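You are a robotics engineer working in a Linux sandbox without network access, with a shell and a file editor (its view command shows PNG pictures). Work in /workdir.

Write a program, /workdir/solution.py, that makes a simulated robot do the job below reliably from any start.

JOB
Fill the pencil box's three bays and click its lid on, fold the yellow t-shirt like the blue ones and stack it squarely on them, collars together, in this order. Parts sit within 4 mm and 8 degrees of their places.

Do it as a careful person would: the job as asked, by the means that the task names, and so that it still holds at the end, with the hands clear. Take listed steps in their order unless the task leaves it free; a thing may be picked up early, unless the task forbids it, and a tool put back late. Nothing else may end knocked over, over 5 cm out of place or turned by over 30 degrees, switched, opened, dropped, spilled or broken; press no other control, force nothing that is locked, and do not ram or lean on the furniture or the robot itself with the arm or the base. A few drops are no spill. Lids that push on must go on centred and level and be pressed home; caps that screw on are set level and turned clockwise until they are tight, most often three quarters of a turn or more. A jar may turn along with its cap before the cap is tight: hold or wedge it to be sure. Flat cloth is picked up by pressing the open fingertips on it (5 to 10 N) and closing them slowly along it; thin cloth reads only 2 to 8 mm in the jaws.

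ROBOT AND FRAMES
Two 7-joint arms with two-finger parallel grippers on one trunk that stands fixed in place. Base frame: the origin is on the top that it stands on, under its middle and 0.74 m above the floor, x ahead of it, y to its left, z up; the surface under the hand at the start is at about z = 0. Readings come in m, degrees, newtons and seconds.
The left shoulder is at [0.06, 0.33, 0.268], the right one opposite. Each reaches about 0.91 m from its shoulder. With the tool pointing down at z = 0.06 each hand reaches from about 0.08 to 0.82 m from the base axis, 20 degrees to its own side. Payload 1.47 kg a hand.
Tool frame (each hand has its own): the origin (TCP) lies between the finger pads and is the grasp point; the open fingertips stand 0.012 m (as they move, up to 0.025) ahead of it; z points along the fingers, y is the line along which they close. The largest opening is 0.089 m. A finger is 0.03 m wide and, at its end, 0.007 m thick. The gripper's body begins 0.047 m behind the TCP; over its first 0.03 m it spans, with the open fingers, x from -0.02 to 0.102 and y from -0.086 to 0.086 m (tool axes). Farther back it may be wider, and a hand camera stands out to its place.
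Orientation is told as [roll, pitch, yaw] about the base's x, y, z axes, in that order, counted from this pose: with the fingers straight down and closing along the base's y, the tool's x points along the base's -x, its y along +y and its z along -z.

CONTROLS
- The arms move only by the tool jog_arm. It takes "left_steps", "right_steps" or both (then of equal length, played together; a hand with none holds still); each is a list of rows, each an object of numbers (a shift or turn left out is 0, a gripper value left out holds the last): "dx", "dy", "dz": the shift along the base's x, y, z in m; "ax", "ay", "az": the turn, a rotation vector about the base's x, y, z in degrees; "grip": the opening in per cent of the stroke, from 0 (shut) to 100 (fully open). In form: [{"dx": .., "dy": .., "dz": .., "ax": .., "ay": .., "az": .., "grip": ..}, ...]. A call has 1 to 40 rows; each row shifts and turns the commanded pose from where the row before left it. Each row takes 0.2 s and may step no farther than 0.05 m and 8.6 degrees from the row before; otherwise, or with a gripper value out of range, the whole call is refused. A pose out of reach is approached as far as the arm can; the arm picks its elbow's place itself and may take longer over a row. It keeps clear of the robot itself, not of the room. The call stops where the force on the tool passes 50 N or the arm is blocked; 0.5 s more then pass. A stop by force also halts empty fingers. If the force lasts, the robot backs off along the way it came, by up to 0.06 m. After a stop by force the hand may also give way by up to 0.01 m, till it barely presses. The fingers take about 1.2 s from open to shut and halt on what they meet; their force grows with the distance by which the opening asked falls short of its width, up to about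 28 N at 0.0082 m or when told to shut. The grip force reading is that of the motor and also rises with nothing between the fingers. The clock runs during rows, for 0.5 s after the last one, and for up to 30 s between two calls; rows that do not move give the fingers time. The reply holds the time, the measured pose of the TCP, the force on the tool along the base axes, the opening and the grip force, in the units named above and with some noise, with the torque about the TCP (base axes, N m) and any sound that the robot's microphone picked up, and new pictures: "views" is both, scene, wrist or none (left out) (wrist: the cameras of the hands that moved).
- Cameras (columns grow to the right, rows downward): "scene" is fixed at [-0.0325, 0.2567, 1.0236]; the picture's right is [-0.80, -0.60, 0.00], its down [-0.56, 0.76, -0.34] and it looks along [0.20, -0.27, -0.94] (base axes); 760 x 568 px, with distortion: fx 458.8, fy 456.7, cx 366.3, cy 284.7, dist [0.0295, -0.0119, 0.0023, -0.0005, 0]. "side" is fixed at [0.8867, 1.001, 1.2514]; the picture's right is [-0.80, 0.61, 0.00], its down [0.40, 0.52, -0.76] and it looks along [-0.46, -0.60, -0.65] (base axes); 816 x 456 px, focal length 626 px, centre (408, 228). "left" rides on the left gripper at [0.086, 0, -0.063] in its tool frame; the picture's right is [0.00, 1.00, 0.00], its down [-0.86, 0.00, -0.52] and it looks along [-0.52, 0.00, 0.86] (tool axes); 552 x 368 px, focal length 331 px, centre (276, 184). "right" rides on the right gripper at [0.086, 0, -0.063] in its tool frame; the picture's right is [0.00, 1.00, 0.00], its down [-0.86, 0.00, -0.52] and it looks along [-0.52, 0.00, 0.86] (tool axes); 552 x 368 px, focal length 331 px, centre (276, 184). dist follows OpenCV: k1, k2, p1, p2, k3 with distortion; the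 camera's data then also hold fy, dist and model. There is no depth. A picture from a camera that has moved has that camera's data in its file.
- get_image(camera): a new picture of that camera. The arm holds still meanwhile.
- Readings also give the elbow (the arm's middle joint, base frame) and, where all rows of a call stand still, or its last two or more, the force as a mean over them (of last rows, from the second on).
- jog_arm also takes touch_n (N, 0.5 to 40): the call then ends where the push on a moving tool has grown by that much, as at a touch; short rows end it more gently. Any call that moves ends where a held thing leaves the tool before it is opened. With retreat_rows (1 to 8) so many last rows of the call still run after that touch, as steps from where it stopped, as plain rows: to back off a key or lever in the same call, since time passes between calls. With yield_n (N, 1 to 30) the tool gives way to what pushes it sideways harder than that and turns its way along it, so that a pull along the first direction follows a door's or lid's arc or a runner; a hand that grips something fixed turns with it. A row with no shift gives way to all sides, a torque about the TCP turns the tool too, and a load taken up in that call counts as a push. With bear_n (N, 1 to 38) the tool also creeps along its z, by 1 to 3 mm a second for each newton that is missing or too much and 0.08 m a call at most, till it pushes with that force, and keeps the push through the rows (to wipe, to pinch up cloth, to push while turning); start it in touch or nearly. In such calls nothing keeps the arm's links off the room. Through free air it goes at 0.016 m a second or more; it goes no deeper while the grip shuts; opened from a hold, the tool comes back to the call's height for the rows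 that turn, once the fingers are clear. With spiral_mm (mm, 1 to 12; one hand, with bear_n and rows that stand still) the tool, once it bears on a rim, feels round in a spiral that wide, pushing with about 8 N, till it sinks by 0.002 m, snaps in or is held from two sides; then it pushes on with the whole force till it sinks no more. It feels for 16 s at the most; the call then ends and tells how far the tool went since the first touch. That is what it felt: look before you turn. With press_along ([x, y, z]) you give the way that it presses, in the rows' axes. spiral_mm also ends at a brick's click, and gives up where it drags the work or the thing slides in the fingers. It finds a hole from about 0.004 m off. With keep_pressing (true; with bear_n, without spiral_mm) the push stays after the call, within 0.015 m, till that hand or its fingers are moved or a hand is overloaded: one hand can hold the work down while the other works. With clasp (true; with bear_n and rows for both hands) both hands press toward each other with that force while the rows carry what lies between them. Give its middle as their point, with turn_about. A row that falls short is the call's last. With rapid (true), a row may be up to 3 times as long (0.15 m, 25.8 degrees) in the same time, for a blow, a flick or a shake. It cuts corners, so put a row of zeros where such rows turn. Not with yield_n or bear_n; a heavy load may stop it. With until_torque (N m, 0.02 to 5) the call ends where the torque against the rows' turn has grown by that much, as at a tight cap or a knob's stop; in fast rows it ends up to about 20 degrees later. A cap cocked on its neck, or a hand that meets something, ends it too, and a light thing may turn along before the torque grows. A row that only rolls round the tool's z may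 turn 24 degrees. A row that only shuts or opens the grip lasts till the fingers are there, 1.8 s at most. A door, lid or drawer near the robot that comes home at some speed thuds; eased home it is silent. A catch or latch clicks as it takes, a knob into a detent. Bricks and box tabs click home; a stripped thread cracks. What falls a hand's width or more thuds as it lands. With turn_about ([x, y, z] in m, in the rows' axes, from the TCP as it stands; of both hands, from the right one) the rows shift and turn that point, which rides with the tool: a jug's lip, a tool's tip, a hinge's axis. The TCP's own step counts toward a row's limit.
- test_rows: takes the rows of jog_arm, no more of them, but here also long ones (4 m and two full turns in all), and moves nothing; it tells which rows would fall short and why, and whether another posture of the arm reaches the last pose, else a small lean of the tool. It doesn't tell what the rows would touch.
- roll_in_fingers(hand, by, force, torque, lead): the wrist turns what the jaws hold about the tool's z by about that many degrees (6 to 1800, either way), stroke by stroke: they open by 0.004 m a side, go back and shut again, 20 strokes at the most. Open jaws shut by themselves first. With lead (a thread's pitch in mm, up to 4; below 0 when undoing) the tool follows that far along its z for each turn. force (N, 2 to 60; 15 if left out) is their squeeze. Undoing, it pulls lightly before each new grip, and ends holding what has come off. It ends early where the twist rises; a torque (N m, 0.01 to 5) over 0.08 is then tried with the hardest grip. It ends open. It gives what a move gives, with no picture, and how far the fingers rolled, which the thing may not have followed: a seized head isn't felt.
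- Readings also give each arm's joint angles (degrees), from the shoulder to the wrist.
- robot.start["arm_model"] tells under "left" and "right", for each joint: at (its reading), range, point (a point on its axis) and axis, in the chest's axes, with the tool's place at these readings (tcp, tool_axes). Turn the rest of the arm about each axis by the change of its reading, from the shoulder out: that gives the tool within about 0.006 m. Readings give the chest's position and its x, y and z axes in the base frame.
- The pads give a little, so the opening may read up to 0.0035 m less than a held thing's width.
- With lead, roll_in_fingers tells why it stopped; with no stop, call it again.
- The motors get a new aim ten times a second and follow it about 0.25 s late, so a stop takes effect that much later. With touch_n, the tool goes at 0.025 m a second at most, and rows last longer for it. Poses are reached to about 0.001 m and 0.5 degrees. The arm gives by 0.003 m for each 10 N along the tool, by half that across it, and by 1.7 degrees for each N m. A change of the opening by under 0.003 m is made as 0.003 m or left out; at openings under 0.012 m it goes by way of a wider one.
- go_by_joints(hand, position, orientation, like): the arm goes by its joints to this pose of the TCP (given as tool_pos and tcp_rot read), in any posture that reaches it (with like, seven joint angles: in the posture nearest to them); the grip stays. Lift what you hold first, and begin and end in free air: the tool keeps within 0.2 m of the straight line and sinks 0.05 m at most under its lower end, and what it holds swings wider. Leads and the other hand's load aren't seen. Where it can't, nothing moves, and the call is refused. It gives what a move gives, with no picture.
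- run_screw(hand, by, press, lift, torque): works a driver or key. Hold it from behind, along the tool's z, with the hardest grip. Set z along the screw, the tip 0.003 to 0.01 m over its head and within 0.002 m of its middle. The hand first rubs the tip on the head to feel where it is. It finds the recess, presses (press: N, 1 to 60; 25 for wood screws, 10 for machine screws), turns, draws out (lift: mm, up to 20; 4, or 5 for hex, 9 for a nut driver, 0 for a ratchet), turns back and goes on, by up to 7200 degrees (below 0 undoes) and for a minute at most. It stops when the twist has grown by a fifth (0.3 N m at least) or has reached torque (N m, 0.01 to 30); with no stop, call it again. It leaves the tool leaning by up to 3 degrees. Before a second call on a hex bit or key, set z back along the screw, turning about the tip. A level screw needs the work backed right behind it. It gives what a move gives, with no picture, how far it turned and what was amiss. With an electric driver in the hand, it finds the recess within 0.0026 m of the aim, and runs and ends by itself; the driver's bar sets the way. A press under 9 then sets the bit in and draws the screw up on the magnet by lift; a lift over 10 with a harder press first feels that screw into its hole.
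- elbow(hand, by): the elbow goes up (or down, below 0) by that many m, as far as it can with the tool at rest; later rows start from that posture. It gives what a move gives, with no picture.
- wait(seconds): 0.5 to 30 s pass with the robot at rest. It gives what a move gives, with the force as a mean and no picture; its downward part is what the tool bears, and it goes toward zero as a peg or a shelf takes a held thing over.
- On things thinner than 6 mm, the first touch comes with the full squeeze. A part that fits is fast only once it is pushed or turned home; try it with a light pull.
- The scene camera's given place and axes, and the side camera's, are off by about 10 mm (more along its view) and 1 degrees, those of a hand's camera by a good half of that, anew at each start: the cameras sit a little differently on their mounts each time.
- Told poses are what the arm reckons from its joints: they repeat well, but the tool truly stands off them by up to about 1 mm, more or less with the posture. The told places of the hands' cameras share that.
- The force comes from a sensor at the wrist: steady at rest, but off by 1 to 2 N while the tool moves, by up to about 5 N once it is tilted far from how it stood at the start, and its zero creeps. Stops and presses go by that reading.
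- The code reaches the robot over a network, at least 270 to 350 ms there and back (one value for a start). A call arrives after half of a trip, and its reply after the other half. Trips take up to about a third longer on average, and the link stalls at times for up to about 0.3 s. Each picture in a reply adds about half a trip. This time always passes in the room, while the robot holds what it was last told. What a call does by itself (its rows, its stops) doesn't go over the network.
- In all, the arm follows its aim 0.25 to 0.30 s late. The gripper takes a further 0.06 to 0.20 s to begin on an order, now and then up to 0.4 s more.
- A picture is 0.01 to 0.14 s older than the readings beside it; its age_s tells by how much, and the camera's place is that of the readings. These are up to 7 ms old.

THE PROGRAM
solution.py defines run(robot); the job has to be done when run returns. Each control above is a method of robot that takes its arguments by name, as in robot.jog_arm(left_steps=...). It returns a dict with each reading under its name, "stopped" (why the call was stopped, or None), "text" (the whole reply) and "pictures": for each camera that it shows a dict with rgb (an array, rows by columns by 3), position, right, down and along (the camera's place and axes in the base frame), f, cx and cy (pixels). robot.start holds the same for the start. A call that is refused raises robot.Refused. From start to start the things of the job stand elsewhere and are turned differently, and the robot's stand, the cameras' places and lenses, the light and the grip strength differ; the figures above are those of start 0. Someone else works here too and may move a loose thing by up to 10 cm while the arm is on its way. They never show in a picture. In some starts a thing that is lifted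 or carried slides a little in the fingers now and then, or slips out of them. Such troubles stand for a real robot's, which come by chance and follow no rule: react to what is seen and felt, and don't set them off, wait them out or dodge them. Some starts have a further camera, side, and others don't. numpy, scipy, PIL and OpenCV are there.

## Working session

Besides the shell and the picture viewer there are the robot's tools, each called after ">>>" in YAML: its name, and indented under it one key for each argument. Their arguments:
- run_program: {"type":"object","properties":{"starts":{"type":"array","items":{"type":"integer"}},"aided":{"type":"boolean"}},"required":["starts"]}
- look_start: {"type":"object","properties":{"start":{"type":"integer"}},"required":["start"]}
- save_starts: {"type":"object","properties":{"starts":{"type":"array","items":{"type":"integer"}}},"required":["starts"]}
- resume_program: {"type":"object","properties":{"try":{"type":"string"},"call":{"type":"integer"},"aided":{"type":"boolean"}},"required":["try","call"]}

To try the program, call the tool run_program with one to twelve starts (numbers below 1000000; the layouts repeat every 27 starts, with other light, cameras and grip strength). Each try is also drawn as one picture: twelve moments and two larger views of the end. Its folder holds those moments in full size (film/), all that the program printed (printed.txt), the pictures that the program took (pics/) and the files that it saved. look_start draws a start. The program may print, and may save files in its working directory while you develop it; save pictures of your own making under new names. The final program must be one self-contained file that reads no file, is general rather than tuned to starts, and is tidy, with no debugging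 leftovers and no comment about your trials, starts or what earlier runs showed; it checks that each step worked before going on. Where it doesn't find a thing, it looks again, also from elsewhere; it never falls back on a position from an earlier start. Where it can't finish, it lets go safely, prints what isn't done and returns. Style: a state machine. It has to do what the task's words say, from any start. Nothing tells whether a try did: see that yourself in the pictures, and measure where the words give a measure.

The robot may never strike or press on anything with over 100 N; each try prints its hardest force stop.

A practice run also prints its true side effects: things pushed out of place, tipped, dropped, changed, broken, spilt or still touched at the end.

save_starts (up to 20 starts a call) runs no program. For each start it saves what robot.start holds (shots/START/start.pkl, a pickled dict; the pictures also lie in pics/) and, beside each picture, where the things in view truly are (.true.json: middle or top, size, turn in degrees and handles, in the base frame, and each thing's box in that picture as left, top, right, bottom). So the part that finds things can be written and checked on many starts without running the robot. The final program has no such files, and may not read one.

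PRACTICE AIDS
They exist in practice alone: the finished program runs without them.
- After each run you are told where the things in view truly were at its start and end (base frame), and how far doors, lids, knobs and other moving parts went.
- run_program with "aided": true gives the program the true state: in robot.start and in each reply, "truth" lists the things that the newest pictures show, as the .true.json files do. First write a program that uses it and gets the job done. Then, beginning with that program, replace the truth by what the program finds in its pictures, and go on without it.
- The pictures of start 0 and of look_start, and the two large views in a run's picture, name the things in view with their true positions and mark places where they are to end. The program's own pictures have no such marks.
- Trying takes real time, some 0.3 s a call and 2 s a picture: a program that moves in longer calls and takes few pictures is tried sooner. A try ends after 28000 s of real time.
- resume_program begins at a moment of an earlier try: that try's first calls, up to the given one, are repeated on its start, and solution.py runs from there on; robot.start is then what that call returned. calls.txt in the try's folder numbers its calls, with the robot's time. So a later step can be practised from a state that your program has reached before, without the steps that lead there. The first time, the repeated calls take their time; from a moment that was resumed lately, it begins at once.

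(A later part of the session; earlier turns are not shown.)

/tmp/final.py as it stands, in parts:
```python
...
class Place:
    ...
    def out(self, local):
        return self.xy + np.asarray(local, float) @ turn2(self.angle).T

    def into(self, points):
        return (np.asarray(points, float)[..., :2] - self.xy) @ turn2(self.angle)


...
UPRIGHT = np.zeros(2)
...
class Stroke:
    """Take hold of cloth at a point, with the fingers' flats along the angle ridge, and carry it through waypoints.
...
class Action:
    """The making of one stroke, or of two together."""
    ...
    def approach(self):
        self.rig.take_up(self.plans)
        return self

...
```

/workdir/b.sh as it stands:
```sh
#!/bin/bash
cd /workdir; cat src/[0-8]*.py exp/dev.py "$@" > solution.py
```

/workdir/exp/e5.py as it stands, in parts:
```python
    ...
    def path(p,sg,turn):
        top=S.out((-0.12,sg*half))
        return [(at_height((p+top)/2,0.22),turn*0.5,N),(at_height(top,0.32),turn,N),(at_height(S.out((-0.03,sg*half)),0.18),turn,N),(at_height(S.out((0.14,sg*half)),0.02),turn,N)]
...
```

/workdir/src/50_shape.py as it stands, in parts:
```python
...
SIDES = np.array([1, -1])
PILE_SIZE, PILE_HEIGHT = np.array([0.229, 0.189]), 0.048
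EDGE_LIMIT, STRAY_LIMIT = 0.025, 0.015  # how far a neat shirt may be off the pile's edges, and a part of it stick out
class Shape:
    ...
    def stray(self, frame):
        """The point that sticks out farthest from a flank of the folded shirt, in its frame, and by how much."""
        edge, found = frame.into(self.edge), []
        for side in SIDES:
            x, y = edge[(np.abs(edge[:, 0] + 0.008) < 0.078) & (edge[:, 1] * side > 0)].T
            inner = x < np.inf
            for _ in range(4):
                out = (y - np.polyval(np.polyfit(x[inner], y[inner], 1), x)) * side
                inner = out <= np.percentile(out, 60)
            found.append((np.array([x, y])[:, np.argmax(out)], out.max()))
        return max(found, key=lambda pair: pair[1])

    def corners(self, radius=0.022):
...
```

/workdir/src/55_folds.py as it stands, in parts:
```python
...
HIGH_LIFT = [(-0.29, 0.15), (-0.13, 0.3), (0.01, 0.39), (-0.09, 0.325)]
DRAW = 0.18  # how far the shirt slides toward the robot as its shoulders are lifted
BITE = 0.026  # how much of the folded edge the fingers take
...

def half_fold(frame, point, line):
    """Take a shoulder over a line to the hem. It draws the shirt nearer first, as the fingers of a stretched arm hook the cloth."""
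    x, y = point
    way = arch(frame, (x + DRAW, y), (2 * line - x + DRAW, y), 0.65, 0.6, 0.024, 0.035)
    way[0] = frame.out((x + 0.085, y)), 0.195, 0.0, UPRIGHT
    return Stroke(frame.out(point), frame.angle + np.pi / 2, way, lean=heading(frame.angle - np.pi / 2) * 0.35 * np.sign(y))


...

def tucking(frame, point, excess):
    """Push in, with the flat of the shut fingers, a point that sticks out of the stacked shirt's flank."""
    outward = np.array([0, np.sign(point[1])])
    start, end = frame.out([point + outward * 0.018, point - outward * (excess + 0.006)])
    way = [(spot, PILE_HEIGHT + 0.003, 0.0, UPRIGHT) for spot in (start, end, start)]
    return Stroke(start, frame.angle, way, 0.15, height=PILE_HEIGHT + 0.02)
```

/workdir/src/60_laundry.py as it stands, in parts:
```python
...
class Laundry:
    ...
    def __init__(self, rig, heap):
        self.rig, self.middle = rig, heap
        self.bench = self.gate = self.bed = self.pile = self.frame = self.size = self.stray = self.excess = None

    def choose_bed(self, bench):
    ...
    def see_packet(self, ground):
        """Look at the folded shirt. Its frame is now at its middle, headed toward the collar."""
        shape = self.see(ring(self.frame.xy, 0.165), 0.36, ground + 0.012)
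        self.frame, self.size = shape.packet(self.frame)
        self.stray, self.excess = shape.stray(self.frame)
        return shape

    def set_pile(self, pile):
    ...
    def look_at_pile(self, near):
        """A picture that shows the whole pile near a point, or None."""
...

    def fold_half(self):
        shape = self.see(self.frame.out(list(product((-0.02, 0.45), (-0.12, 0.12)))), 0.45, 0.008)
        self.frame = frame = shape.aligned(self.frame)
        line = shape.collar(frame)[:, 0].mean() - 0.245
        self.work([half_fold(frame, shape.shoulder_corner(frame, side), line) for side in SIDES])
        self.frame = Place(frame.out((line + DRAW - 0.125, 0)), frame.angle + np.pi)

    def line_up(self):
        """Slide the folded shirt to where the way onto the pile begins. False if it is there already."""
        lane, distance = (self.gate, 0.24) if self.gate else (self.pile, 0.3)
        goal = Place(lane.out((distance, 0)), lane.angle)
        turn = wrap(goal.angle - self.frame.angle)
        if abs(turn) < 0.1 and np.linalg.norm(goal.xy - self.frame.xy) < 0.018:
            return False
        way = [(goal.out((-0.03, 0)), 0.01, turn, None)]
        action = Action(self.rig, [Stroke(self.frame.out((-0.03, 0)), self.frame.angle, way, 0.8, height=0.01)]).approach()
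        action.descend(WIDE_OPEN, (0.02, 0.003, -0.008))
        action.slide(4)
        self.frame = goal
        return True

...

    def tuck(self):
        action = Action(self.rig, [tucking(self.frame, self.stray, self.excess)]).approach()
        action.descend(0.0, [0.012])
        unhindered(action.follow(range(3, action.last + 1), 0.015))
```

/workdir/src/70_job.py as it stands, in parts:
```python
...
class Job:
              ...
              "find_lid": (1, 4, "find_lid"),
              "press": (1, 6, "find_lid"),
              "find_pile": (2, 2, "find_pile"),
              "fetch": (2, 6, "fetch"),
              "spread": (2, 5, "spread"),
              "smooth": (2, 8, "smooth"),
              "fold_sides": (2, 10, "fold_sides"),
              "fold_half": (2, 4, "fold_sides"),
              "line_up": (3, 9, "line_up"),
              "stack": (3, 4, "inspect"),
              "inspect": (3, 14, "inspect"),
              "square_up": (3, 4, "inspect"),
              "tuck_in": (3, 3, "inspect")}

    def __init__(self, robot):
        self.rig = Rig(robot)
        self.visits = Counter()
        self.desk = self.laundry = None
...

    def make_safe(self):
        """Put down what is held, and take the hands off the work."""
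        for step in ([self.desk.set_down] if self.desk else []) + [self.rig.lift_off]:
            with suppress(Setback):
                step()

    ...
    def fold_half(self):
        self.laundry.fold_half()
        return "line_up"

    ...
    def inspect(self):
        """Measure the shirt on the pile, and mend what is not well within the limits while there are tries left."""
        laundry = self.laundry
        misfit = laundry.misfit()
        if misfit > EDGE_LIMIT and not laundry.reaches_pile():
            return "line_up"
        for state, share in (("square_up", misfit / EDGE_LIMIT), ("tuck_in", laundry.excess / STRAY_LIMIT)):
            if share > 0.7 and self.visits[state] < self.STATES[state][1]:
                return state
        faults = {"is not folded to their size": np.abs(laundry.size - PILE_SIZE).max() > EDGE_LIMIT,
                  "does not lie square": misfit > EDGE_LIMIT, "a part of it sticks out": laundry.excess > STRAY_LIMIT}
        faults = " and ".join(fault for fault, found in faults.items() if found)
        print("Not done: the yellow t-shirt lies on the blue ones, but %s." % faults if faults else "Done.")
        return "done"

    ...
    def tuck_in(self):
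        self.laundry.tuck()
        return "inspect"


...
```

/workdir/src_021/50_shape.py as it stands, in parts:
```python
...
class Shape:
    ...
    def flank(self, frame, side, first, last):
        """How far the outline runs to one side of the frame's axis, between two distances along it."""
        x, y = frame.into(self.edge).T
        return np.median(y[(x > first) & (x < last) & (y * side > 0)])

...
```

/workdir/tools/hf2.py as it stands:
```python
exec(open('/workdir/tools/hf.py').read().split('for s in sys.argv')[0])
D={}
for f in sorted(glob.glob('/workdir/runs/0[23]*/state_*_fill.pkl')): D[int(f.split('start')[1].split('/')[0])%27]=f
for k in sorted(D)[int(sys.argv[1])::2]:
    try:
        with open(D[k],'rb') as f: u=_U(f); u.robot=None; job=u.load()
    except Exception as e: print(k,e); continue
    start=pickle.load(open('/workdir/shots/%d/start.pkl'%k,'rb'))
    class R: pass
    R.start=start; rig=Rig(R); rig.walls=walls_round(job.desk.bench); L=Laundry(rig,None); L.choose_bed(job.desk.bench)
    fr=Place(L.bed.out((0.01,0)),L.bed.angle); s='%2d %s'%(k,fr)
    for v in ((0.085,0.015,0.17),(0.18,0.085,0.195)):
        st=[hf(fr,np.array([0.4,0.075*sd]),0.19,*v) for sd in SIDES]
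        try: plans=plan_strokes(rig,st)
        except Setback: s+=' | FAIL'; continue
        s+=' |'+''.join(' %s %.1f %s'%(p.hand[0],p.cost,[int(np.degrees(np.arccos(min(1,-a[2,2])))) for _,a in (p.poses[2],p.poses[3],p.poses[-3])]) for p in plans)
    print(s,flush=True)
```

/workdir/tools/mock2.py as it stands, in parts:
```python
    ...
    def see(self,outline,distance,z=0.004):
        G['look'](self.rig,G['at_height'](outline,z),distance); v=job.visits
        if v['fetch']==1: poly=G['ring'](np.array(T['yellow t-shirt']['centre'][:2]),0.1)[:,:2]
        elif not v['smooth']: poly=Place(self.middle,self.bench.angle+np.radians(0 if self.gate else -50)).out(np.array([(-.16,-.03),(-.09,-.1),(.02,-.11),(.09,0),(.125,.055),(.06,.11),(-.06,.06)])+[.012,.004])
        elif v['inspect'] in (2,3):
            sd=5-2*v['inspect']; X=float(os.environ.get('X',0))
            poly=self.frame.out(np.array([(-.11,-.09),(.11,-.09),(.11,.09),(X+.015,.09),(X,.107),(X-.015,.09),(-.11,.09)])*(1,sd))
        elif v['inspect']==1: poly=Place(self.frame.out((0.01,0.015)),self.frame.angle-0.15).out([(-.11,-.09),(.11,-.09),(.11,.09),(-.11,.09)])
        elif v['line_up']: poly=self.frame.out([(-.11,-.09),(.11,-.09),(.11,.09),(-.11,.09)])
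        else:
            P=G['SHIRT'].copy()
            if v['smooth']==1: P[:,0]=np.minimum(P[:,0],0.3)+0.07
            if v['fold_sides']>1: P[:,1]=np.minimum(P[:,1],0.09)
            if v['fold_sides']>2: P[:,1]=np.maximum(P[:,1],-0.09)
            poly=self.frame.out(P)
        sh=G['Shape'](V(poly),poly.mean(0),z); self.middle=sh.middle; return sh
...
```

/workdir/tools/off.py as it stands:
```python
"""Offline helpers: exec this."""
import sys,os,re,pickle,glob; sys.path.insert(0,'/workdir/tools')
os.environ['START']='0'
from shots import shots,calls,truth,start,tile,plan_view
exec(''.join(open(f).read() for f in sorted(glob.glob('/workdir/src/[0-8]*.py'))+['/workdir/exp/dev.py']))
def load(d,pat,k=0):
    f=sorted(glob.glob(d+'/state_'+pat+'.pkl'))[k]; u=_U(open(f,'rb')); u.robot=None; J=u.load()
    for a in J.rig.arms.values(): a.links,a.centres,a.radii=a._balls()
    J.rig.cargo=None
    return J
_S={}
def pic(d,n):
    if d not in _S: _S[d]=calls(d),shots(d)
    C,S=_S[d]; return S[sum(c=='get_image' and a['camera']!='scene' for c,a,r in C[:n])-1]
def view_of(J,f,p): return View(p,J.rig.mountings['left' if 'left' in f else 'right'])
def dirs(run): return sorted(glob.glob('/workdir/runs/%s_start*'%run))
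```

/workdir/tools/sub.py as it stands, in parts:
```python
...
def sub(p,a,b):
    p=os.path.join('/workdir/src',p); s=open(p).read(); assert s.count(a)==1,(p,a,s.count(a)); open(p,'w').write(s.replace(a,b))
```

```bash
cd /workdir; cat src/[0-8]*.py | diff -q - solution.py && echo same; diff -rq src src_bak39 && echo srcsame; cat tools/hf.py | head -30; ./b.sh; python3 /tmp/bl.py; cat src/[0-8]*.py > solution.py
```

```text
same
srcsame
exec(open('/workdir/tools/off.py').read())
import re,time
log=lambda *a:None
def hf(frame,point,line,drag,b,top):
    x,y=point
    way = arch(frame, (x + drag, y), (2 * line - x + drag, y), 0.65, 0.6, 0.024, 0.035)
    way[0] = frame.out((x + b, y)), top, 0.0, UPRIGHT
    return Stroke(frame.out(point), frame.angle + np.pi / 2, way, lean=heading(frame.angle - np.pi / 2) * 0.35 * np.sign(y))
from mock import Mock
for s in sys.argv[1:]:
    d='/workdir/runs/037_start'+s
    with open(sorted(glob.glob(d+'/state_*_line_up.pkl'))[0],'rb') as f: u=_U(f); u.robot=None; job=u.load()
    job.rig.now=dict(pickle.load(open('/workdir/shots/%d/start.pkl'%(int(s)%27),'rb')))
    H=re.findall(r'HALF \[ *([-\d.]+) +([-\d.]+) *\] ([\d.]+)',open(d+'/log.txt').read())[-2:]; H=np.array(H,float); line=H[0,2]
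    fr=job.laundry.frame; fr=Place(fr.out((line-0.035,0)),fr.angle+np.pi)
    for v in ((0.205,0.09,0.215),):
        st=[hf(fr,h[:2],line,*v) for h in H]; t=time.time()
        try: plans=plan_strokes(job.rig,st)
        except Setback: print(s,v,'FAIL'); continue
        fw=-heading(fr.angle); sd=np.array([-fw[1],fw[0]])
        for p in plans: print(s,v,p.hand[0],'%.1f'%p.cost,'gap %.3f'%job.rig.clearance(p.hand,np.array(p.postures[3:4]),None)[0],*['(%.0f,%.0f)'%tuple(np.degrees(np.arctan2([a[:2,2]@fw,a[:2,2]@sd],-a[2,2]))) for _,a in p.poses[2:-1]],
          'rows',len(job.rig.rows({q.hand:q.poses[2:-2] for q in plans},0.048,{q.hand:q.poses[1] for q in plans})['left']),'%.1fs'%(time.time()-t),flush=True)
3000 T gap  6 stray  3@ 48 | T gap  8 stray  3@ 45 | P gap 15 stray  5@ 70
3001 T gap  7 stray  5@ 69 | T gap  8 stray  5@ 68 | P gap 16 stray  3@-42
3002 T gap  9 stray  7@-17 | T gap 10 stray  7@-18 | P gap 17 stray  9@-12 | P gap 22 stray  5@-10
3003 T gap  9 stray 10@ 24 | T gap 12 stray 10@ 20 | P gap 18 stray  9@ 10
3004 T gap  8 stray 23@ 68 | T gap  9 stray 21@ 63 | P gap 17 stray  6@ 69 | P gap 18 stray 13@ 46 | P gap 17 stray  9@ -2
3005 T gap  6 stray  3@-10 | T gap  6 stray  4@-12 | P gap 11 stray  4@ 69
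3006 T gap  8 stray  3@ 68 | T gap  8 stray  7@ 68 | P gap 16 stray 17@ 70 | P gap 15 stray  9@ 69
3007 T gap 10 stray  5@ 70 | T gap  9 stray  3@ 68 | P gap 16 stray  6@ 51
3008 T gap 25 stray 30@ 68 | T gap 24 stray 23@ 66 | P gap 20 stray  7@ 10
3009 T gap  7 stray 11@ 70 | T gap  7 stray  7@ 66 | P gap 15 stray  9@-15
3010 T gap 10 stray  6@ 69 | T gap 10 stray  4@-12 | P gap 15 stray  7@ 69
3011 T gap 10 stray  6@  1 | T gap 10 stray  8@ -0 | P gap 15 stray 10@  1
3012 T gap 13 stray  4@ 67 | T gap 12 stray  4@ 68 | P gap 15 stray  3@ 22
3013 T gap 13 stray 25@ -4 | T gap 13 stray 25@ -8 | P gap 17 stray 16@ -3 | P gap 17 stray 20@ -4 | P gap 17 stray 21@ -5 | P gap 17 stray 20@ -6
3014 T gap  7 stray  3@-17 | T gap  6 stray  3@-23 | P gap 12 stray  5@-15
3015 T gap  8 stray  5@ 69 | T gap  8 stray  2@ 38 | P gap 15 stray  3@ 48
3016 T gap  7 stray  2@  7 | T gap  8 stray  2@ -1 | P gap 16 stray  6@-64
3017 T gap 10 stray  3@ 24 | T gap 10 stray  4@ -1 | P gap 14 stray  2@ 16
3018 T gap  8 stray 11@ 68 | T gap  8 stray 11@ 70 | P gap 11 stray  3@-62
3019 T gap  7 stray  3@ 31 | T gap  6 stray  4@ 26 | P gap 12 stray  2@ 30
3020 T gap  9 stray  7@ 65 | T gap 12 stray  8@ 59 | P gap  9 stray  3@-59
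3021 T gap 12 stray 16@-11 | T gap 12 stray 16@-14 | P gap 18 stray 16@ -2 | P gap 14 stray  6@ -7
3022 T gap  6 stray 10@ 70 | T gap  7 stray  7@ 70 | P gap 17 stray  8@-64 | P gap 25 stray  5@ 69
3023 T gap  9 stray  9@ 54 | T gap  9 stray  8@ 52 | P gap 51 stray 14@-48 | P gap 50 stray  6@ -6
1080 T gap  7 stray  3@ 20 | T gap  9 stray  3@ 26 | P gap 15 stray  4@-64 | P gap 18 stray  5@-24 | P gap 26 stray  5@ -1
1083 T gap  5 stray  5@ 67 | T gap  6 stray  4@ 62 | P gap 12 stray  5@ 69 | P gap 23 stray  4@ 66 | P gap 23 stray  5@ -8
1086 T gap  7 stray  8@-16 | T gap  8 stray  8@-21 | P gap 13 stray 10@-18 | P gap 28 stray 15@  2 | P gap 17 stray 10@ 11
1087 T gap  8 stray  3@ 67 | T gap  9 stray  2@ 16 | P gap 16 stray  3@-65 | P gap 14 stray  4@-26 | P gap 16 stray  6@ 12
1092 T gap 11 stray 14@ -3 | T gap 12 stray 15@ -3 | P gap 17 stray 17@  5 | P gap 47 stray 14@ 39 | P gap 28 stray 11@-65
1093 T gap  8 stray 11@ 45 | T gap  8 stray 11@ 48 | P gap 25 stray  8@ -0 | P gap 21 stray  9@ -1 | P gap 23 stray 10@-64 | P gap 73 stray 54@-50
1097 T gap 13 stray  3@ 69 | T gap 13 stray  8@ 70 | P gap 15 stray  4@-29 | P gap 15 stray  4@  2 | P gap 24 stray  6@ 20 | P gap 62 stray 25@-52
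1098 T gap  9 stray  3@ 65 | T gap 10 stray  4@ 65 | P gap 16 stray  3@ 45 | P gap 22 stray 13@-24 | P gap 22 stray 14@ 67
1101 
1102 T gap  5 stray  3@-11 | T gap  5 stray  2@ 14 | P gap  9 stray  7@ 69 | P gap 14 stray 10@-25 | P gap 18 stray 15@ 69
1103 T gap  5 stray  3@-20 | T gap  6 stray  3@-17 | P gap 14 stray  5@ 60 | P gap 14 stray  5@-64 | P gap 19 stray  4@-15
1106 T gap  9 stray  2@ 54 | T gap 10 stray  3@ 61 | P gap 14 stray 10@ 55 | P gap 15 stray 10@ 54 | P gap 15 stray 11@ 66 | P gap 15 stray 11@ 63 | P gap 15 stray 11@ 64 | P gap 17 stray  8@ -8 | P gap 20 stray 12@ 62
```

```bash
cd /workdir; cat > /tmp/ed.py <<'EOF'
import sys; sys.path.insert(0,'/workdir/tools')
from sub import sub
sub('55_folds.py','DRAW = 0.18 ','DRAW = 0.175 ')
sub('55_folds.py','frame.out((x + 0.085, y)), 0.195,','frame.out((x + 0.105, y)), 0.17,')
sub('55_folds.py','''def tucking(frame, point, excess):
    """Push in, with the flat of the shut fingers, a point that sticks out of the stacked shirt's flank."""''',
'''def tucking(frame, point, excess, ground):
    """Push in, with the flat of the shut fingers, a point that sticks out of the folded shirt's flank."""''')
sub('55_folds.py','''    way = [(spot, PILE_HEIGHT + 0.003, 0.0, UPRIGHT) for spot in (start, end, start)]
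    return Stroke(start, frame.angle, way, 0.15, height=PILE_HEIGHT + 0.02)''',
'''    way = [(spot, ground + z, 0.0, UPRIGHT) for spot, z in ((start, 0.003), (end, 0.003), (start, 0.02))]
    return Stroke(start, frame.angle, way, 0.15, height=ground + 0.02)''')
sub('50_shape.py','''            found.append((np.array([x, y])[:, np.argmax(out)], out.max()))
        return max(found, key=lambda pair: pair[1])
''','''            out[x < -0.065] = 0  # the bulge of the fold itself
            found.append((np.array([x, y])[:, np.argmax(out)], out.max()))
        return max(found, key=lambda pair: pair[1])

    def has_square_fold(self, frame, size):
        """Whether the folded shirt fills out both corners at its folded edge."""
        return all(np.linalg.norm(frame.into(self.edge) - size / 2 * (-1, side), axis=1).min() < 0.035 for side in SIDES)
''')
sub('60_laundry.py','''        self.bench = self.gate = self.bed = self.pile = self.frame = self.size = self.stray = self.excess = None
''','''        self.bench = self.gate = self.bed = self.pile = self.frame = None
        self.size = self.stray = self.excess = self.square = None
''')
sub('60_laundry.py','''        self.stray, self.excess = shape.stray(self.frame)
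''','''        self.stray, self.excess = shape.stray(self.frame)
        self.square = shape.has_square_fold(self.frame, self.size)
''')
sub('60_laundry.py','''    def tuck(self):
        action = Action(self.rig, [tucking(self.frame, self.stray, self.excess)]).approach()''',
'''    def needs_tuck(self):
        return self.square and self.excess > 0.8 * STRAY_LIMIT

    def tuck(self, ground):
        action = Action(self.rig, [tucking(self.frame, self.stray, self.excess, ground)]).approach()''')
sub('70_job.py','''              "line_up": (3, 9, "line_up"),
''','''              "tuck_cuff": (2, 2, "line_up"),
              "line_up": (3, 11, "line_up"),
''')
sub('70_job.py','''    def make_safe(self):''','''    def may(self, state):
        return self.visits[state] < self.STATES[state][1]

    def make_safe(self):''')
sub('70_job.py','''    def line_up(self):
        laundry = self.laundry
        laundry.look_at_pile(laundry.pile.xy)
        laundry.see_packet(0.0)
        return "line_up" if laundry.line_up() else "stack"
''','''    def line_up(self):
        """A cuff that shows is tucked in on the bench; a shoulder that flares is drawn in on the way to the pile."""
        laundry = self.laundry
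        laundry.look_at_pile(laundry.pile.xy)
        laundry.see_packet(0.0)
        if laundry.needs_tuck() and laundry.stray[0] < 0.055 and self.may("tuck_cuff"):
            return "tuck_cuff"
        return "line_up" if laundry.line_up() else "stack"

    def tuck_cuff(self):
        self.laundry.tuck(0.0)
        return "line_up"
''')
sub('70_job.py','''        for state, share in (("square_up", misfit / EDGE_LIMIT), ("tuck_in", laundry.excess / STRAY_LIMIT)):
            if share > 0.7 and self.visits[state] < self.STATES[state][1]:
                return state
        faults = {"is not folded to their size": np.abs(laundry.size - PILE_SIZE).max() > EDGE_LIMIT,
                  "does not lie square": misfit > EDGE_LIMIT, "a part of it sticks out": laundry.excess > STRAY_LIMIT}
''','''        if misfit > 0.7 * EDGE_LIMIT and self.may("square_up"):
            return "square_up"
        if laundry.needs_tuck() and self.may("tuck_in"):
            return "tuck_in"
        faults = {"is not folded to their size": np.abs(laundry.size - PILE_SIZE).max() > EDGE_LIMIT,
                  "does not lie square": misfit > EDGE_LIMIT,
                  "has a corner turned in": not laundry.square,
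                  "a part of it sticks out": laundry.excess > STRAY_LIMIT}
''')
sub('70_job.py','self.laundry.tuck()\n','self.laundry.tuck(PILE_HEIGHT)\n')
EOF
cd src && python3 /tmp/ed.py; cd ..; diff -r src src_bak39 | grep -c '^[<>]'; grep -n "^TIP\|TIP =" src/*.py; ./b.sh
sed -i 's/for v in ((0.085,0.015,0.17),(0.18,0.085,0.195)):/for v in ((0.175,0.105,0.17),(0.175,0.125,0.17)):/' tools/hf2.py
sed -i "s/        elif v\['line_up'\]: poly/        elif v['line_up'] in (1,2):\n            sd=3-2*v['line_up']; poly=self.frame.out(np.array([(-.11,-.09),(.11,-.09),(.11,.09),(.01,.09),(-.01,.115),(-.03,.09),(-.11,.09)])*(1,sd))\n        elif v['line_up']: poly/" tools/mock2.py
nproc; (timeout 200 python3 tools/hf2.py 0 > /tmp/h0.txt 2>&1 &  timeout 200 python3 tools/hf2.py 1 > /tmp/h1.txt 2>&1; wait); cat /tmp/h0.txt /tmp/h1.txt | sort -n
```

```text
54
src/20_arm.py:14:TIP = 0.024  # how far nearly shut fingertips stand ahead of the TCP
2
 0 (-0.530, 0.281, -36.5) | l 2.1 [23, 46, 36] r 2.1 [23, 23, 24] | FAIL
 1 (-0.531, 0.280, -36.5) | l 2.2 [23, 46, 36] r 1.9 [23, 23, 23] | FAIL
 2 (-0.522, 0.294, -37.5) | l 2.4 [12, 46, 39] r 1.5 [23, 23, 24] | l 7.1 [12, 61, 27] r 3.1 [36, 36, 32]
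 3 (-0.529, 0.282, -36.5) | l 2.1 [23, 46, 36] r 1.9 [23, 32, 24] | FAIL
 4 (-0.530, 0.281, -36.5) | l 2.1 [23, 46, 36] r 1.9 [23, 32, 24] | FAIL
 5 (-0.525, 0.289, -37.2) | l 2.4 [12, 46, 39] r 1.5 [23, 29, 24] | FAIL
 6 (-0.530, 0.281, -36.5) | l 2.1 [23, 46, 36] r 1.9 [23, 32, 24] | FAIL
 7 (-0.530, 0.282, -36.8) | l 2.2 [23, 46, 36] r 1.9 [23, 23, 24] | FAIL
 8 (-0.524, 0.292, -37.5) | l 2.3 [12, 46, 39] r 1.5 [23, 23, 24] | l 6.3 [36, 61, 43] r 1.2 [12, 12, 12]
 9 (-0.523, 0.290, -37.0) | l 2.2 [12, 46, 39] r 1.5 [23, 23, 24] | l 7.2 [12, 61, 27] r 3.1 [36, 36, 32]
10 (-0.524, 0.291, -37.2) | l 2.3 [23, 41, 46] r 2.6 [23, 32, 24] | l 7.5 [12, 61, 22] r 3.1 [36, 36, 32]
11 (-0.529, 0.284, -37.0) | l 2.1 [23, 46, 36] r 1.9 [23, 32, 24] | FAIL
12 (0.553, 0.157, -149.8) | r 0.5 [23, 29, 39] l 5.1 [12, 20, 16] | r 0.5 [23, 29, 39] l 5.3 [12, 20, 16]
13 (0.552, 0.155, -150.0) | r 11.5 [48, 48, 32] l 5.5 [23, 29, 29] | r 10.1 [48, 46, 32] l 6.5 [23, 41, 32]
14 (-0.525, 0.288, -37.0) | l 2.3 [12, 46, 39] r 1.5 [23, 23, 24] | l 6.2 [36, 61, 43] r 1.2 [12, 12, 12]
15 (-0.522, 0.293, -37.2) | l 2.2 [12, 46, 39] r 1.5 [23, 23, 24] | l 6.9 [12, 62, 27] r 3.1 [36, 36, 32]
16 (-0.530, 0.281, -36.5) | l 2.1 [23, 46, 36] r 1.9 [23, 32, 24] | FAIL
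17 (0.556, 0.151, -150.0) | r 0.5 [23, 29, 39] l 4.3 [12, 20, 16] | r 0.5 [23, 29, 41] l 4.4 [12, 20, 16]
18 (-0.532, 0.279, -36.5) | l 2.7 [36, 62, 53] r 1.2 [12, 12, 11] | FAIL
19 (-0.524, 0.290, -37.2) | l 2.3 [12, 46, 39] r 1.5 [23, 23, 24] | l 6.5 [36, 62, 43] r 1.2 [12, 12, 12]
20 (-0.524, 0.291, -37.5) | l 2.3 [23, 41, 46] r 2.5 [23, 32, 23] | l 7.3 [11, 61, 27] r 3.1 [36, 36, 32]
21 (-0.530, 0.281, -36.5) | l 2.1 [23, 46, 36] r 1.9 [23, 32, 24] | FAIL
22 (-0.523, 0.292, -37.5) | l 2.3 [12, 46, 39] r 1.5 [23, 23, 24] | l 6.3 [36, 62, 43] r 1.2 [12, 12, 12]
23 (-0.530, 0.283, -36.8) | l 2.1 [23, 41, 46] r 2.5 [23, 32, 24] | FAIL
24 (-0.523, 0.292, -37.5) | l 2.3 [12, 46, 39] r 1.5 [23, 23, 24] | l 6.4 [36, 61, 43] r 1.2 [12, 12, 12]
25 (-0.530, 0.281, -36.5) | l 2.1 [23, 46, 36] r 1.9 [23, 32, 24] | FAIL
26 (0.558, 0.157, -149.0) | r 2.9 [35, 46, 32] l 3.3 [0, 17, 34] | r 2.8 [35, 39, 32] l 3.7 [0, 32, 34]
```

```bash
cd /workdir; (timeout 250 python3 tools/mock2.py 15 17 > /tmp/m0.txt 2>&1 & timeout 250 python3 tools/mock2.py 26 3 > /tmp/m1.txt 2>&1; wait); grep -i "=====\|setback\|done\|tuck\|Error\|cpu\|Traceback" /tmp/m0.txt /tmp/m1.txt | cut -c1-170; cat src/[0-8]*.py > solution.py; grep -n "bear_n" runs/039_start3013/calls.txt | tail -8 | cut -c1-330
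```

```text
/tmp/m0.txt:===== 15
/tmp/m0.txt:STATE tuck_cuff 1 call 117 real 27 t 229.5
/tmp/m0.txt:STATE tuck_cuff 2 call 128 real 28 t 246.2
/tmp/m0.txt:STATE tuck_in 1 call 171 real 32 t 311.4
/tmp/m0.txt:STATE tuck_in 2 call 178 real 33 t 323.4
/tmp/m0.txt:Done.
/tmp/m0.txt:cpu 33.800132751464844
/tmp/m0.txt:===== 17
/tmp/m0.txt:STATE tuck_cuff 1 call 112 real 31 t 217.2
/tmp/m0.txt:STATE tuck_cuff 2 call 127 real 33 t 244.3
/tmp/m0.txt:STATE tuck_in 1 call 173 real 37 t 318.4
/tmp/m0.txt:STATE tuck_in 2 call 185 real 39 t 339.1
/tmp/m0.txt:Done.
/tmp/m0.txt:cpu 40.18105340003967
/tmp/m1.txt:===== 26
/tmp/m1.txt:STATE tuck_cuff 1 call 111 real 31 t 217.2
/tmp/m1.txt:STATE tuck_cuff 2 call 126 real 33 t 241.8
/tmp/m1.txt:STATE tuck_in 1 call 177 real 37 t 328.4
/tmp/m1.txt:SETBACK tuck_in the hands cannot reach the work as it lies
/tmp/m1.txt:Setback in tuck_in: the hands cannot reach the work as it lies.
/tmp/m1.txt:STATE tuck_in 2 call 180 real 38 t 331.1
/tmp/m1.txt:Done.
/tmp/m1.txt:cpu 38.83103609085083
/tmp/m1.txt:===== 3
/tmp/m1.txt:STATE tuck_cuff 1 call 113 real 27 t 227.5
/tmp/m1.txt:STATE tuck_cuff 2 call 123 real 28 t 242.9
/tmp/m1.txt:STATE tuck_in 1 call 164 real 31 t 311.1
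/tmp/m1.txt:STATE tuck_in 2 call 171 real 32 t 323.8
/tmp/m1.txt:Done.
/tmp/m1.txt:cpu 32.999329805374146
```

```bash
cd /workdir; ./b.sh; sed -i 's/for v in ((0.205,0.09,0.215),):/for v in ((0.18,0.085,0.195),(0.175,0.105,0.17),(0.16,0.09,0.17),(0.145,0.075,0.17)):/' tools/hf.py; ls -d runs/037_start*/state_*_line_up.pkl | cut -d/ -f2 | sort -u | tr '\n' ' '; S=($(ls -d runs/037_start*/state_*_line_up.pkl | cut -d/ -f2 | sort -u | sed 's/.*start//')); echo; (timeout 200 python3 tools/hf.py ${S[@]:0:3} > /tmp/h0.txt 2>&1 &  timeout 200 python3 tools/hf.py ${S[@]:3:3} > /tmp/h1.txt 2>&1; wait); cat /tmp/h0.txt /tmp/h1.txt; cat src/[0-8]*.py > solution.py
```

```text
037_start2025 037_start2027 037_start2028 037_start2032 037_start2038 037_start2042 037_start2043 037_start2046 037_start2047 037_start2048 037_start2051 
2025 (0.18, 0.085, 0.195) l 0.5 gap 0.031 (0,12) (-17,12) (-17,12) (-28,13) (-35,14) (-35,14) rows 15 3.2s
2025 (0.18, 0.085, 0.195) r 1.5 gap 0.074 (-0,-24) (-0,-24) (-18,-25) (-18,-25) (-0,-24) (8,-17) rows 15 3.2s
2025 (0.175, 0.105, 0.17) l 0.6 gap 0.039 (0,12) (-26,23) (-17,12) (-28,13) (-35,14) (-35,14) rows 14 3.2s
2025 (0.175, 0.105, 0.17) r 1.5 gap 0.076 (-0,-24) (-0,-24) (-18,-25) (-18,-25) (-0,-24) (8,-17) rows 14 3.2s
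2025 (0.16, 0.09, 0.17) l 0.5 gap 0.030 (0,12) (-17,12) (-17,12) (-28,13) (-35,14) (-35,14) rows 14 3.1s
2025 (0.16, 0.09, 0.17) r 1.5 gap 0.076 (-0,-24) (-0,-24) (-18,-25) (-11,-24) (-0,-24) (8,-17) rows 14 3.1s
2025 (0.145, 0.075, 0.17) l 0.3 gap 0.039 (0,12) (-16,9) (-17,12) (-28,13) (-35,14) (-35,14) rows 14 2.9s
2025 (0.145, 0.075, 0.17) r 2.1 gap 0.077 (-0,-24) (-0,-24) (-18,-25) (-11,-24) (8,-17) (22,-27) rows 14 2.9s
2027 (0.18, 0.085, 0.195) l 1.2 gap 0.068 (-6,23) (-23,20) (-24,25) (-35,26) (-42,28) (-42,28) rows 16 3.5s
2027 (0.18, 0.085, 0.195) r 1.2 gap 0.039 (-0,-12) (-13,-13) (-17,-12) (-12,-14) (-0,-12) (7,-17) rows 16 3.5s
2027 (0.175, 0.105, 0.17) l 1.2 gap 0.054 (-6,23) (-23,20) (-24,25) (-35,26) (-42,28) (-42,28) rows 16 3.4s
2027 (0.175, 0.105, 0.17) r 1.4 gap 0.044 (-0,-12) (-17,-12) (-17,-12) (-12,-14) (-0,-12) (7,-17) rows 16 3.4s
2027 (0.16, 0.09, 0.17) l 1.2 gap 0.066 (-6,23) (-23,20) (-24,25) (-35,26) (-42,28) (-42,28) rows 16 3.4s
2027 (0.16, 0.09, 0.17) r 1.9 gap 0.041 (-0,-12) (-13,-13) (-17,-12) (-12,-14) (7,-17) (18,-3) rows 16 3.4s
2027 (0.145, 0.075, 0.17) l 0.6 gap 0.054 (0,12) (-15,11) (-17,12) (-28,13) (-35,14) (-35,14) rows 16 3.5s
2027 (0.145, 0.075, 0.17) r 1.9 gap 0.062 (-0,-24) (-0,-24) (-18,-25) (-11,-24) (7,-17) (21,-27) rows 16 3.5s
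2028 (0.18, 0.085, 0.195) l 0.5 gap 0.034 (0,12) (-17,12) (-17,12) (-28,13) (-35,14) (-35,14) rows 15 3.6s
2028 (0.18, 0.085, 0.195) r 1.6 gap 0.066 (0,-24) (0,-24) (-18,-25) (-18,-25) (0,-24) (22,-27) rows 15 3.6s
2028 (0.175, 0.105, 0.17) l 2.0 gap 0.040 (-6,23) (-23,20) (-24,25) (-35,26) (-42,28) (-42,28) rows 15 3.6s
2028 (0.175, 0.105, 0.17) r 1.3 gap 0.041 (0,-12) (-17,-12) (-17,-12) (-11,-14) (0,-12) (7,-17) rows 15 3.6s
2028 (0.16, 0.09, 0.17) l 0.5 gap 0.032 (0,12) (-17,12) (-17,12) (-28,13) (-35,14) (-35,14) rows 15 3.8s
2028 (0.16, 0.09, 0.17) r 2.1 gap 0.067 (0,-24) (0,-24) (-18,-25) (7,-24) (7,-24) (22,-27) rows 15 3.8s
2028 (0.145, 0.075, 0.17) l 0.5 gap 0.041 (0,12) (-16,9) (-17,12) (-28,13) (-35,14) (-35,14) rows 15 3.8s
2028 (0.145, 0.075, 0.17) r 2.1 gap 0.068 (0,-24) (0,-24) (-18,-25) (-11,-24) (7,-17) (22,-27) rows 15 3.8s
2032 (0.18, 0.085, 0.195) l 0.4 gap 0.038 (-0,12) (-16,9) (-17,12) (-28,13) (-35,14) (-35,14) rows 15 3.5s
2032 (0.18, 0.085, 0.195) r 1.5 gap 0.065 (-0,-24) (-0,-24) (-18,-25) (-18,-25) (-0,-24) (7,-17) rows 15 3.5s
2032 (0.175, 0.105, 0.17) l 0.6 gap 0.028 (-0,12) (-17,12) (-17,12) (-28,13) (-35,14) (-35,14) rows 14 3.4s
2032 (0.175, 0.105, 0.17) r 1.4 gap 0.067 (-0,-24) (-0,-24) (-18,-25) (-18,-25) (0,-24) (7,-17) rows 14 3.4s
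2032 (0.16, 0.09, 0.17) l 0.4 gap 0.036 (-0,12) (-16,9) (-17,12) (-28,13) (-35,14) (-35,14) rows 14 3.3s
2032 (0.16, 0.09, 0.17) r 1.4 gap 0.067 (-0,-24) (-0,-24) (-18,-25) (-11,-24) (0,-24) (7,-17) rows 14 3.3s
2032 (0.145, 0.075, 0.17) l 0.4 gap 0.048 (-0,12) (-15,10) (-17,12) (-28,13) (-35,14) (-35,14) rows 14 3.3s
2032 (0.145, 0.075, 0.17) r 2.0 gap 0.068 (-0,-24) (-0,-24) (-18,-25) (-11,-24) (7,-17) (22,-27) rows 14 3.3s
2038 (0.18, 0.085, 0.195) r 0.4 gap 0.066 (-0,24) (-0,24) (-18,25) (-29,26) (-27,21) (-11,14) rows 15 4.0s
2038 (0.18, 0.085, 0.195) l 1.7 gap 0.087 (0,-36) (-20,-37) (-20,-37) (-32,-39) (-37,-37) (-38,-39) rows 15 4.0s
2038 (0.175, 0.105, 0.17) r 0.3 gap 0.057 (-0,12) (-0,12) (-12,13) (-28,13) (-28,13) (-17,12) rows 15 4.0s
2038 (0.175, 0.105, 0.17) l 1.9 gap 0.064 (0,-36) (-20,-37) (-20,-37) (-32,-39) (-37,-38) (-38,-39) rows 15 4.0s
2038 (0.16, 0.09, 0.17) r 0.3 gap 0.070 (-0,12) (-0,12) (-17,12) (-28,13) (-31,13) (-17,12) rows 15 3.9s
2038 (0.16, 0.09, 0.17) l 1.8 gap 0.077 (0,-36) (-20,-37) (-20,-37) (-32,-39) (-36,-39) (-36,-39) rows 15 3.9s
2038 (0.145, 0.075, 0.17) r 0.3 gap 0.073 (-0,12) (-14,12) (-17,12) (-28,13) (-28,13) (-17,12) rows 14 3.9s
2038 (0.145, 0.075, 0.17) l 1.7 gap 0.085 (0,-36) (-20,-37) (-20,-37) (-32,-39) (-32,-39) (-35,-40) rows 14 3.9s
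2042 (0.18, 0.085, 0.195) r 0.5 gap 0.064 (0,24) (0,24) (-18,25) (-29,26) (-29,26) (-18,25) rows 15 4.2s
2042 (0.18, 0.085, 0.195) l 1.7 gap 0.088 (-0,-36) (-20,-37) (-20,-37) (-32,-39) (-32,-39) (-36,-38) rows 15 4.2s
2042 (0.175, 0.105, 0.17) r 0.3 gap 0.072 (0,12) (-14,11) (-17,12) (-28,13) (-28,13) (-17,12) rows 15 4.4s
2042 (0.175, 0.105, 0.17) l 2.0 gap 0.059 (-0,-36) (-22,-45) (-20,-37) (-32,-39) (-32,-39) (-36,-39) rows 15 4.4s
2042 (0.16, 0.09, 0.17) r 0.3 gap 0.066 (0,12) (0,12) (-17,12) (-28,13) (-31,13) (-17,12) rows 15 4.1s
2042 (0.16, 0.09, 0.17) l 1.8 gap 0.078 (-0,-36) (-20,-37) (-20,-37) (-32,-39) (-32,-39) (-35,-39) rows 15 4.1s
2042 (0.145, 0.075, 0.17) r 0.5 gap 0.073 (0,24) (0,24) (-18,25) (-29,26) (-27,22) (-11,15) rows 15 4.0s
2042 (0.145, 0.075, 0.17) l 1.6 gap 0.063 (-6,-23) (-6,-23) (-24,-26) (-30,-26) (-26,-29) (-26,-29) rows 15 4.0s
```

```bash
cd /workdir; cat > /tmp/ed.py <<'EOF'
import sys; sys.path.insert(0,'/workdir/tools')
from sub import sub
sub('55_folds.py','DRAW = 0.175  # how far the shirt slides toward the robot as its shoulders are lifted',
    'DRAWS = (0.17, 0.155, 0.125, 0.09)  # how far the shirt slides toward the robot as its shoulders are lifted, the best first')
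sub('55_folds.py','def half_fold(frame, point, line):','def half_fold(frame, point, line, draw):')
sub('55_folds.py','(x + DRAW, y), (2 * line - x + DRAW, y)','(x + draw, y), (2 * line - x + draw, y)')
sub('55_folds.py','frame.out((x + 0.105, y)), 0.17,','frame.out((x + draw - 0.075, y)), 0.175,')
sub('60_laundry.py','def fold_half(self):','def fold_half(self, draw):')
sub('60_laundry.py','side), line) for side','side), line, draw) for side')
sub('60_laundry.py','line + DRAW - 0.125','line + draw - 0.125')
sub('70_job.py','self.laundry.fold_half()','self.laundry.fold_half(DRAWS[self.visits["fold_half"] - 1])')
EOF
cd src && python3 /tmp/ed.py; cd ..; grep -n "DRAW" src/*.py; ./b.sh
(timeout 250 python3 tools/mock2.py 18 13 > /tmp/m0.txt 2>&1 & timeout 250 python3 tools/mock2.py 26 0 > /tmp/m1.txt 2>&1; wait); grep -i "=====\|setback\|done\|tuck\|half\|Error\|cpu\|Traceback" /tmp/m0.txt /tmp/m1.txt | cut -c1-170; cat src/[0-8]*.py > solution.py; python3 -m pyflakes solution.py 2>&1 | head; python3 -c "import ast;ast.parse(open('solution.py').read())"; awk 'length>135' solution.py | wc -l; rm -rf src_bak40; cp -r src src_bak40
python3 -c "print([(s,s%27) for s in (3024,3025,3026,3029,3032,3036,3037,3040,3041,3048,3050,3077)])"
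```

```text
src/55_folds.py:9:DRAWS = (0.17, 0.155, 0.125, 0.09)  # how far the shirt slides toward the robot as its shoulders are lifted, the best first
src/70_job.py:164:        self.laundry.fold_half(DRAWS[self.visits["fold_half"] - 1])
/tmp/m0.txt:===== 18
/tmp/m0.txt:STATE fold_half 1 call 94 real 25 t 190.9
/tmp/m0.txt:ERROR Traceback (most recent call last):
/tmp/m0.txt:  File "<string>", line 2315, in fold_half
/tmp/m0.txt:  File "<string>", line 2099, in fold_half
/tmp/m0.txt:TypeError: <lambda>() takes 4 positional arguments but 5 were given
/tmp/m0.txt:Setback in fold_half: <lambda>() takes 4 positional arguments but 5 were given.
/tmp/m0.txt:STATE fold_half 2 call 102 real 26 t 200.8
/tmp/m0.txt:ERROR Traceback (most recent call last):
/tmp/m0.txt:  File "<string>", line 2315, in fold_half
/tmp/m0.txt:  File "<string>", line 2099, in fold_half
/tmp/m0.txt:TypeError: <lambda>() takes 4 positional arguments but 5 were given
/tmp/m0.txt:Setback in fold_half: <lambda>() takes 4 positional arguments but 5 were given.
/tmp/m0.txt:STATE fold_half 3 call 110 real 26 t 210.2
/tmp/m0.txt:ERROR Traceback (most recent call last):
/tmp/m0.txt:  File "<string>", line 2315, in fold_half
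/tmp/m0.txt:  File "<string>", line 2099, in fold_half
/tmp/m0.txt:TypeError: <lambda>() takes 4 positional arguments but 5 were given
/tmp/m0.txt:Setback in fold_half: <lambda>() takes 4 positional arguments but 5 were given.
/tmp/m0.txt:STATE fold_half 4 call 118 real 27 t 219.5
/tmp/m0.txt:ERROR Traceback (most recent call last):
/tmp/m0.txt:  File "<string>", line 2315, in fold_half
/tmp/m0.txt:  File "<string>", line 2099, in fold_half
/tmp/m0.txt:TypeError: <lambda>() takes 4 positional arguments but 5 were given
/tmp/m0.txt:Setback in fold_half: <lambda>() takes 4 positional arguments but 5 were given.
/tmp/m0.txt:Not done: fold the yellow t-shirt; stack it squarely on the blue ones (fold_half: <lambda>() takes 4 positional arguments but 5 were given).
/tmp/m0.txt:cpu 27.845263242721558
/tmp/m0.txt:===== 13
/tmp/m0.txt:STATE fold_half 1 call 88 real 27 t 170.4
/tmp/m0.txt:ERROR Traceback (most recent call last):
/tmp/m0.txt:  File "<string>", line 2315, in fold_half
/tmp/m0.txt:  File "<string>", line 2099, in fold_half
/tmp/m0.txt:TypeError: <lambda>() takes 4 positional arguments but 5 were given
/tmp/m0.txt:Setback in fold_half: <lambda>() takes 4 positional arguments but 5 were given.
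/tmp/m0.txt:STATE fold_half 2 call 95 real 27 t 178.2
/tmp/m0.txt:ERROR Traceback (most recent call last):
/tmp/m0.txt:  File "<string>", line 2315, in fold_half
/tmp/m0.txt:  File "<string>", line 2099, in fold_half
/tmp/m0.txt:TypeError: <lambda>() takes 4 positional arguments but 5 were given
/tmp/m0.txt:Setback in fold_half: <lambda>() takes 4 positional arguments but 5 were given.
/tmp/m0.txt:STATE fold_half 3 call 102 real 28 t 185.5
/tmp/m0.txt:ERROR Traceback (most recent call last):
/tmp/m0.txt:  File "<string>", line 2315, in fold_half
/tmp/m0.txt:  File "<string>", line 2099, in fold_half
/tmp/m0.txt:TypeError: <lambda>() takes 4 positional arguments but 5 were given
/tmp/m0.txt:Setback in fold_half: <lambda>() takes 4 positional arguments but 5 were given.
/tmp/m0.txt:STATE fold_half 4 call 109 real 28 t 192.9
/tmp/m0.txt:ERROR Traceback (most recent call last):
/tmp/m0.txt:  File "<string>", line 2315, in fold_half
/tmp/m0.txt:  File "<string>", line 2099, in fold_half
/tmp/m0.txt:TypeError: <lambda>() takes 4 positional arguments but 5 were given
/tmp/m0.txt:Setback in fold_half: <lambda>() takes 4 positional arguments but 5 were given.
/tmp/m0.txt:Not done: fold the yellow t-shirt; stack it squarely on the blue ones (fold_half: <lambda>() takes 4 positional arguments but 5 were given).
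/tmp/m0.txt:cpu 28.538458347320557
/tmp/m1.txt:===== 26
/tmp/m1.txt:STATE fold_half 1 call 88 real 27 t 167.9
/tmp/m1.txt:ERROR Traceback (most recent call last):
/tmp/m1.txt:  File "<string>", line 2315, in fold_half
/tmp/m1.txt:  File "<string>", line 2099, in fold_half
/tmp/m1.txt:TypeError: <lambda>() takes 4 positional arguments but 5 were given
/tmp/m1.txt:Setback in fold_half: <lambda>() takes 4 positional arguments but 5 were given.
/tmp/m1.txt:STATE fold_half 2 call 95 real 27 t 176.1
/tmp/m1.txt:ERROR Traceback (most recent call last):
/tmp/m1.txt:  File "<string>", line 2315, in fold_half
/tmp/m1.txt:  File "<string>", line 2099, in fold_half
/tmp/m1.txt:TypeError: <lambda>() takes 4 positional arguments but 5 were given
/tmp/m1.txt:Setback in fold_half: <lambda>() takes 4 positional arguments but 5 were given.
/tmp/m1.txt:STATE fold_half 3 call 102 real 28 t 183.4
/tmp/m1.txt:ERROR Traceback (most recent call last):
/tmp/m1.txt:  File "<string>", line 2315, in fold_half
/tmp/m1.txt:  File "<string>", line 2099, in fold_half
/tmp/m1.txt:TypeError: <lambda>() takes 4 positional arguments but 5 were given
/tmp/m1.txt:Setback in fold_half: <lambda>() takes 4 positional arguments but 5 were given.
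/tmp/m1.txt:STATE fold_half 4 call 109 real 28 t 190.7
/tmp/m1.txt:ERROR Traceback (most recent call last):
/tmp/m1.txt:  File "<string>", line 2315, in fold_half
/tmp/m1.txt:  File "<string>", line 2099, in fold_half
/tmp/m1.txt:TypeError: <lambda>() takes 4 positional arguments but 5 were given
/tmp/m1.txt:Setback in fold_half: <lambda>() takes 4 positional arguments but 5 were given.
/tmp/m1.txt:Not done: fold the yellow t-shirt; stack it squarely on the blue ones (fold_half: <lambda>() takes 4 positional arguments but 5 were given).
/tmp/m1.txt:cpu 28.750155925750732
/tmp/m1.txt:===== 0
/tmp/m1.txt:STATE fold_half 1 call 99 real 21 t 196.6
/tmp/m1.txt:ERROR Traceback (most recent call last):
/tmp/m1.txt:  File "<string>", line 2315, in fold_half
/tmp/m1.txt:  File "<string>", line 2099, in fold_half
/tmp/m1.txt:TypeError: <lambda>() takes 4 positional arguments but 5 were given
/tmp/m1.txt:Setback in fold_half: <lambda>() takes 4 positional arguments but 5 were given.
/tmp/m1.txt:STATE fold_half 2 call 107 real 22 t 207.1
/tmp/m1.txt:ERROR Traceback (most recent call last):
/tmp/m1.txt:  File "<string>", line 2315, in fold_half
/tmp/m1.txt:  File "<string>", line 2099, in fold_half
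/tmp/m1.txt:TypeError: <lambda>() takes 4 positional arguments but 5 were given
/tmp/m1.txt:Setback in fold_half: <lambda>() takes 4 positional arguments but 5 were given.
/tmp/m1.txt:STATE fold_half 3 call 115 real 23 t 216.4
/tmp/m1.txt:ERROR Traceback (most recent call last):
/tmp/m1.txt:  File "<string>", line 2315, in fold_half
/tmp/m1.txt:  File "<string>", line 2099, in fold_half
/tmp/m1.txt:TypeError: <lambda>() takes 4 positional arguments but 5 were given
/tmp/m1.txt:Setback in fold_half: <lambda>() takes 4 positional arguments but 5 were given.
/tmp/m1.txt:STATE fold_half 4 call 123 real 23 t 225.7
/tmp/m1.txt:ERROR Traceback (most recent call last):
/tmp/m1.txt:  File "<string>", line 2315, in fold_half
/tmp/m1.txt:  File "<string>", line 2099, in fold_half
/tmp/m1.txt:TypeError: <lambda>() takes 4 positional arguments but 5 were given
/tmp/m1.txt:Setback in fold_half: <lambda>() takes 4 positional arguments but 5 were given.
/tmp/m1.txt:Not done: fold the yellow t-shirt; stack it squarely on the blue ones (fold_half: <lambda>() takes 4 positional arguments but 5 were given).
/tmp/m1.txt:cpu 24.004819869995117
python3.13: No module named pyflakes
3
[(3024, 0), (3025, 1), (3026, 2), (3029, 5), (3032, 8), (3036, 12), (3037, 13), (3040, 16), (3041, 17), (3048, 24), (3050, 26), (3077, 26)]
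```

```bash
cd /workdir; grep -n "half_fold" exp/dev.py; cat src/[0-8]*.py > solution.py; awk 'length>135' solution.py
(timeout 250 python3 tools/mock2.py 18 13 > /tmp/m0.txt 2>&1 & timeout 250 python3 tools/mock2.py 26 0 > /tmp/m1.txt 2>&1; wait); grep -i "=====\|setback\|done\|Error\|cpu\|Traceback" /tmp/m0.txt /tmp/m1.txt | cut -c1-170 | head -30
```

```text
54:tap(None,'side_fold','SIDE',lambda r,f,p,t:[p]); tap(None,'half_fold','HALF',lambda r,f,p,l:[p,'%.3f'%l])
        return any(same_place(Place(place.out(band), place.angle), Place(bay.out(np.multiply(band, way)), bay.angle), slack, 3400 * slack)
        return max(self.ground(point, 0.003) for point in outline) == middle and self.gaps(item, outline).min() > 0 >= self.crowding(item)
            for f, h in ((0.2, 0.65), (0.5, 1.0), (0.8, 0.6), (1.0, 0.0))] + [(end - back * trail, last_height + 0.002, 0.0, back * lean)]
/tmp/m0.txt:===== 18
/tmp/m0.txt:Done.
/tmp/m0.txt:cpu 35.28004431724548
/tmp/m0.txt:===== 13
/tmp/m0.txt:Done.
/tmp/m0.txt:cpu 37.68153262138367
/tmp/m1.txt:===== 26
/tmp/m1.txt:Setback in tuck_in: the hands cannot reach the work as it lies.
/tmp/m1.txt:Done.
/tmp/m1.txt:cpu 36.730419635772705
/tmp/m1.txt:===== 0
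/tmp/m1.txt:Done.
/tmp/m1.txt:cpu 29.66957974433899
```

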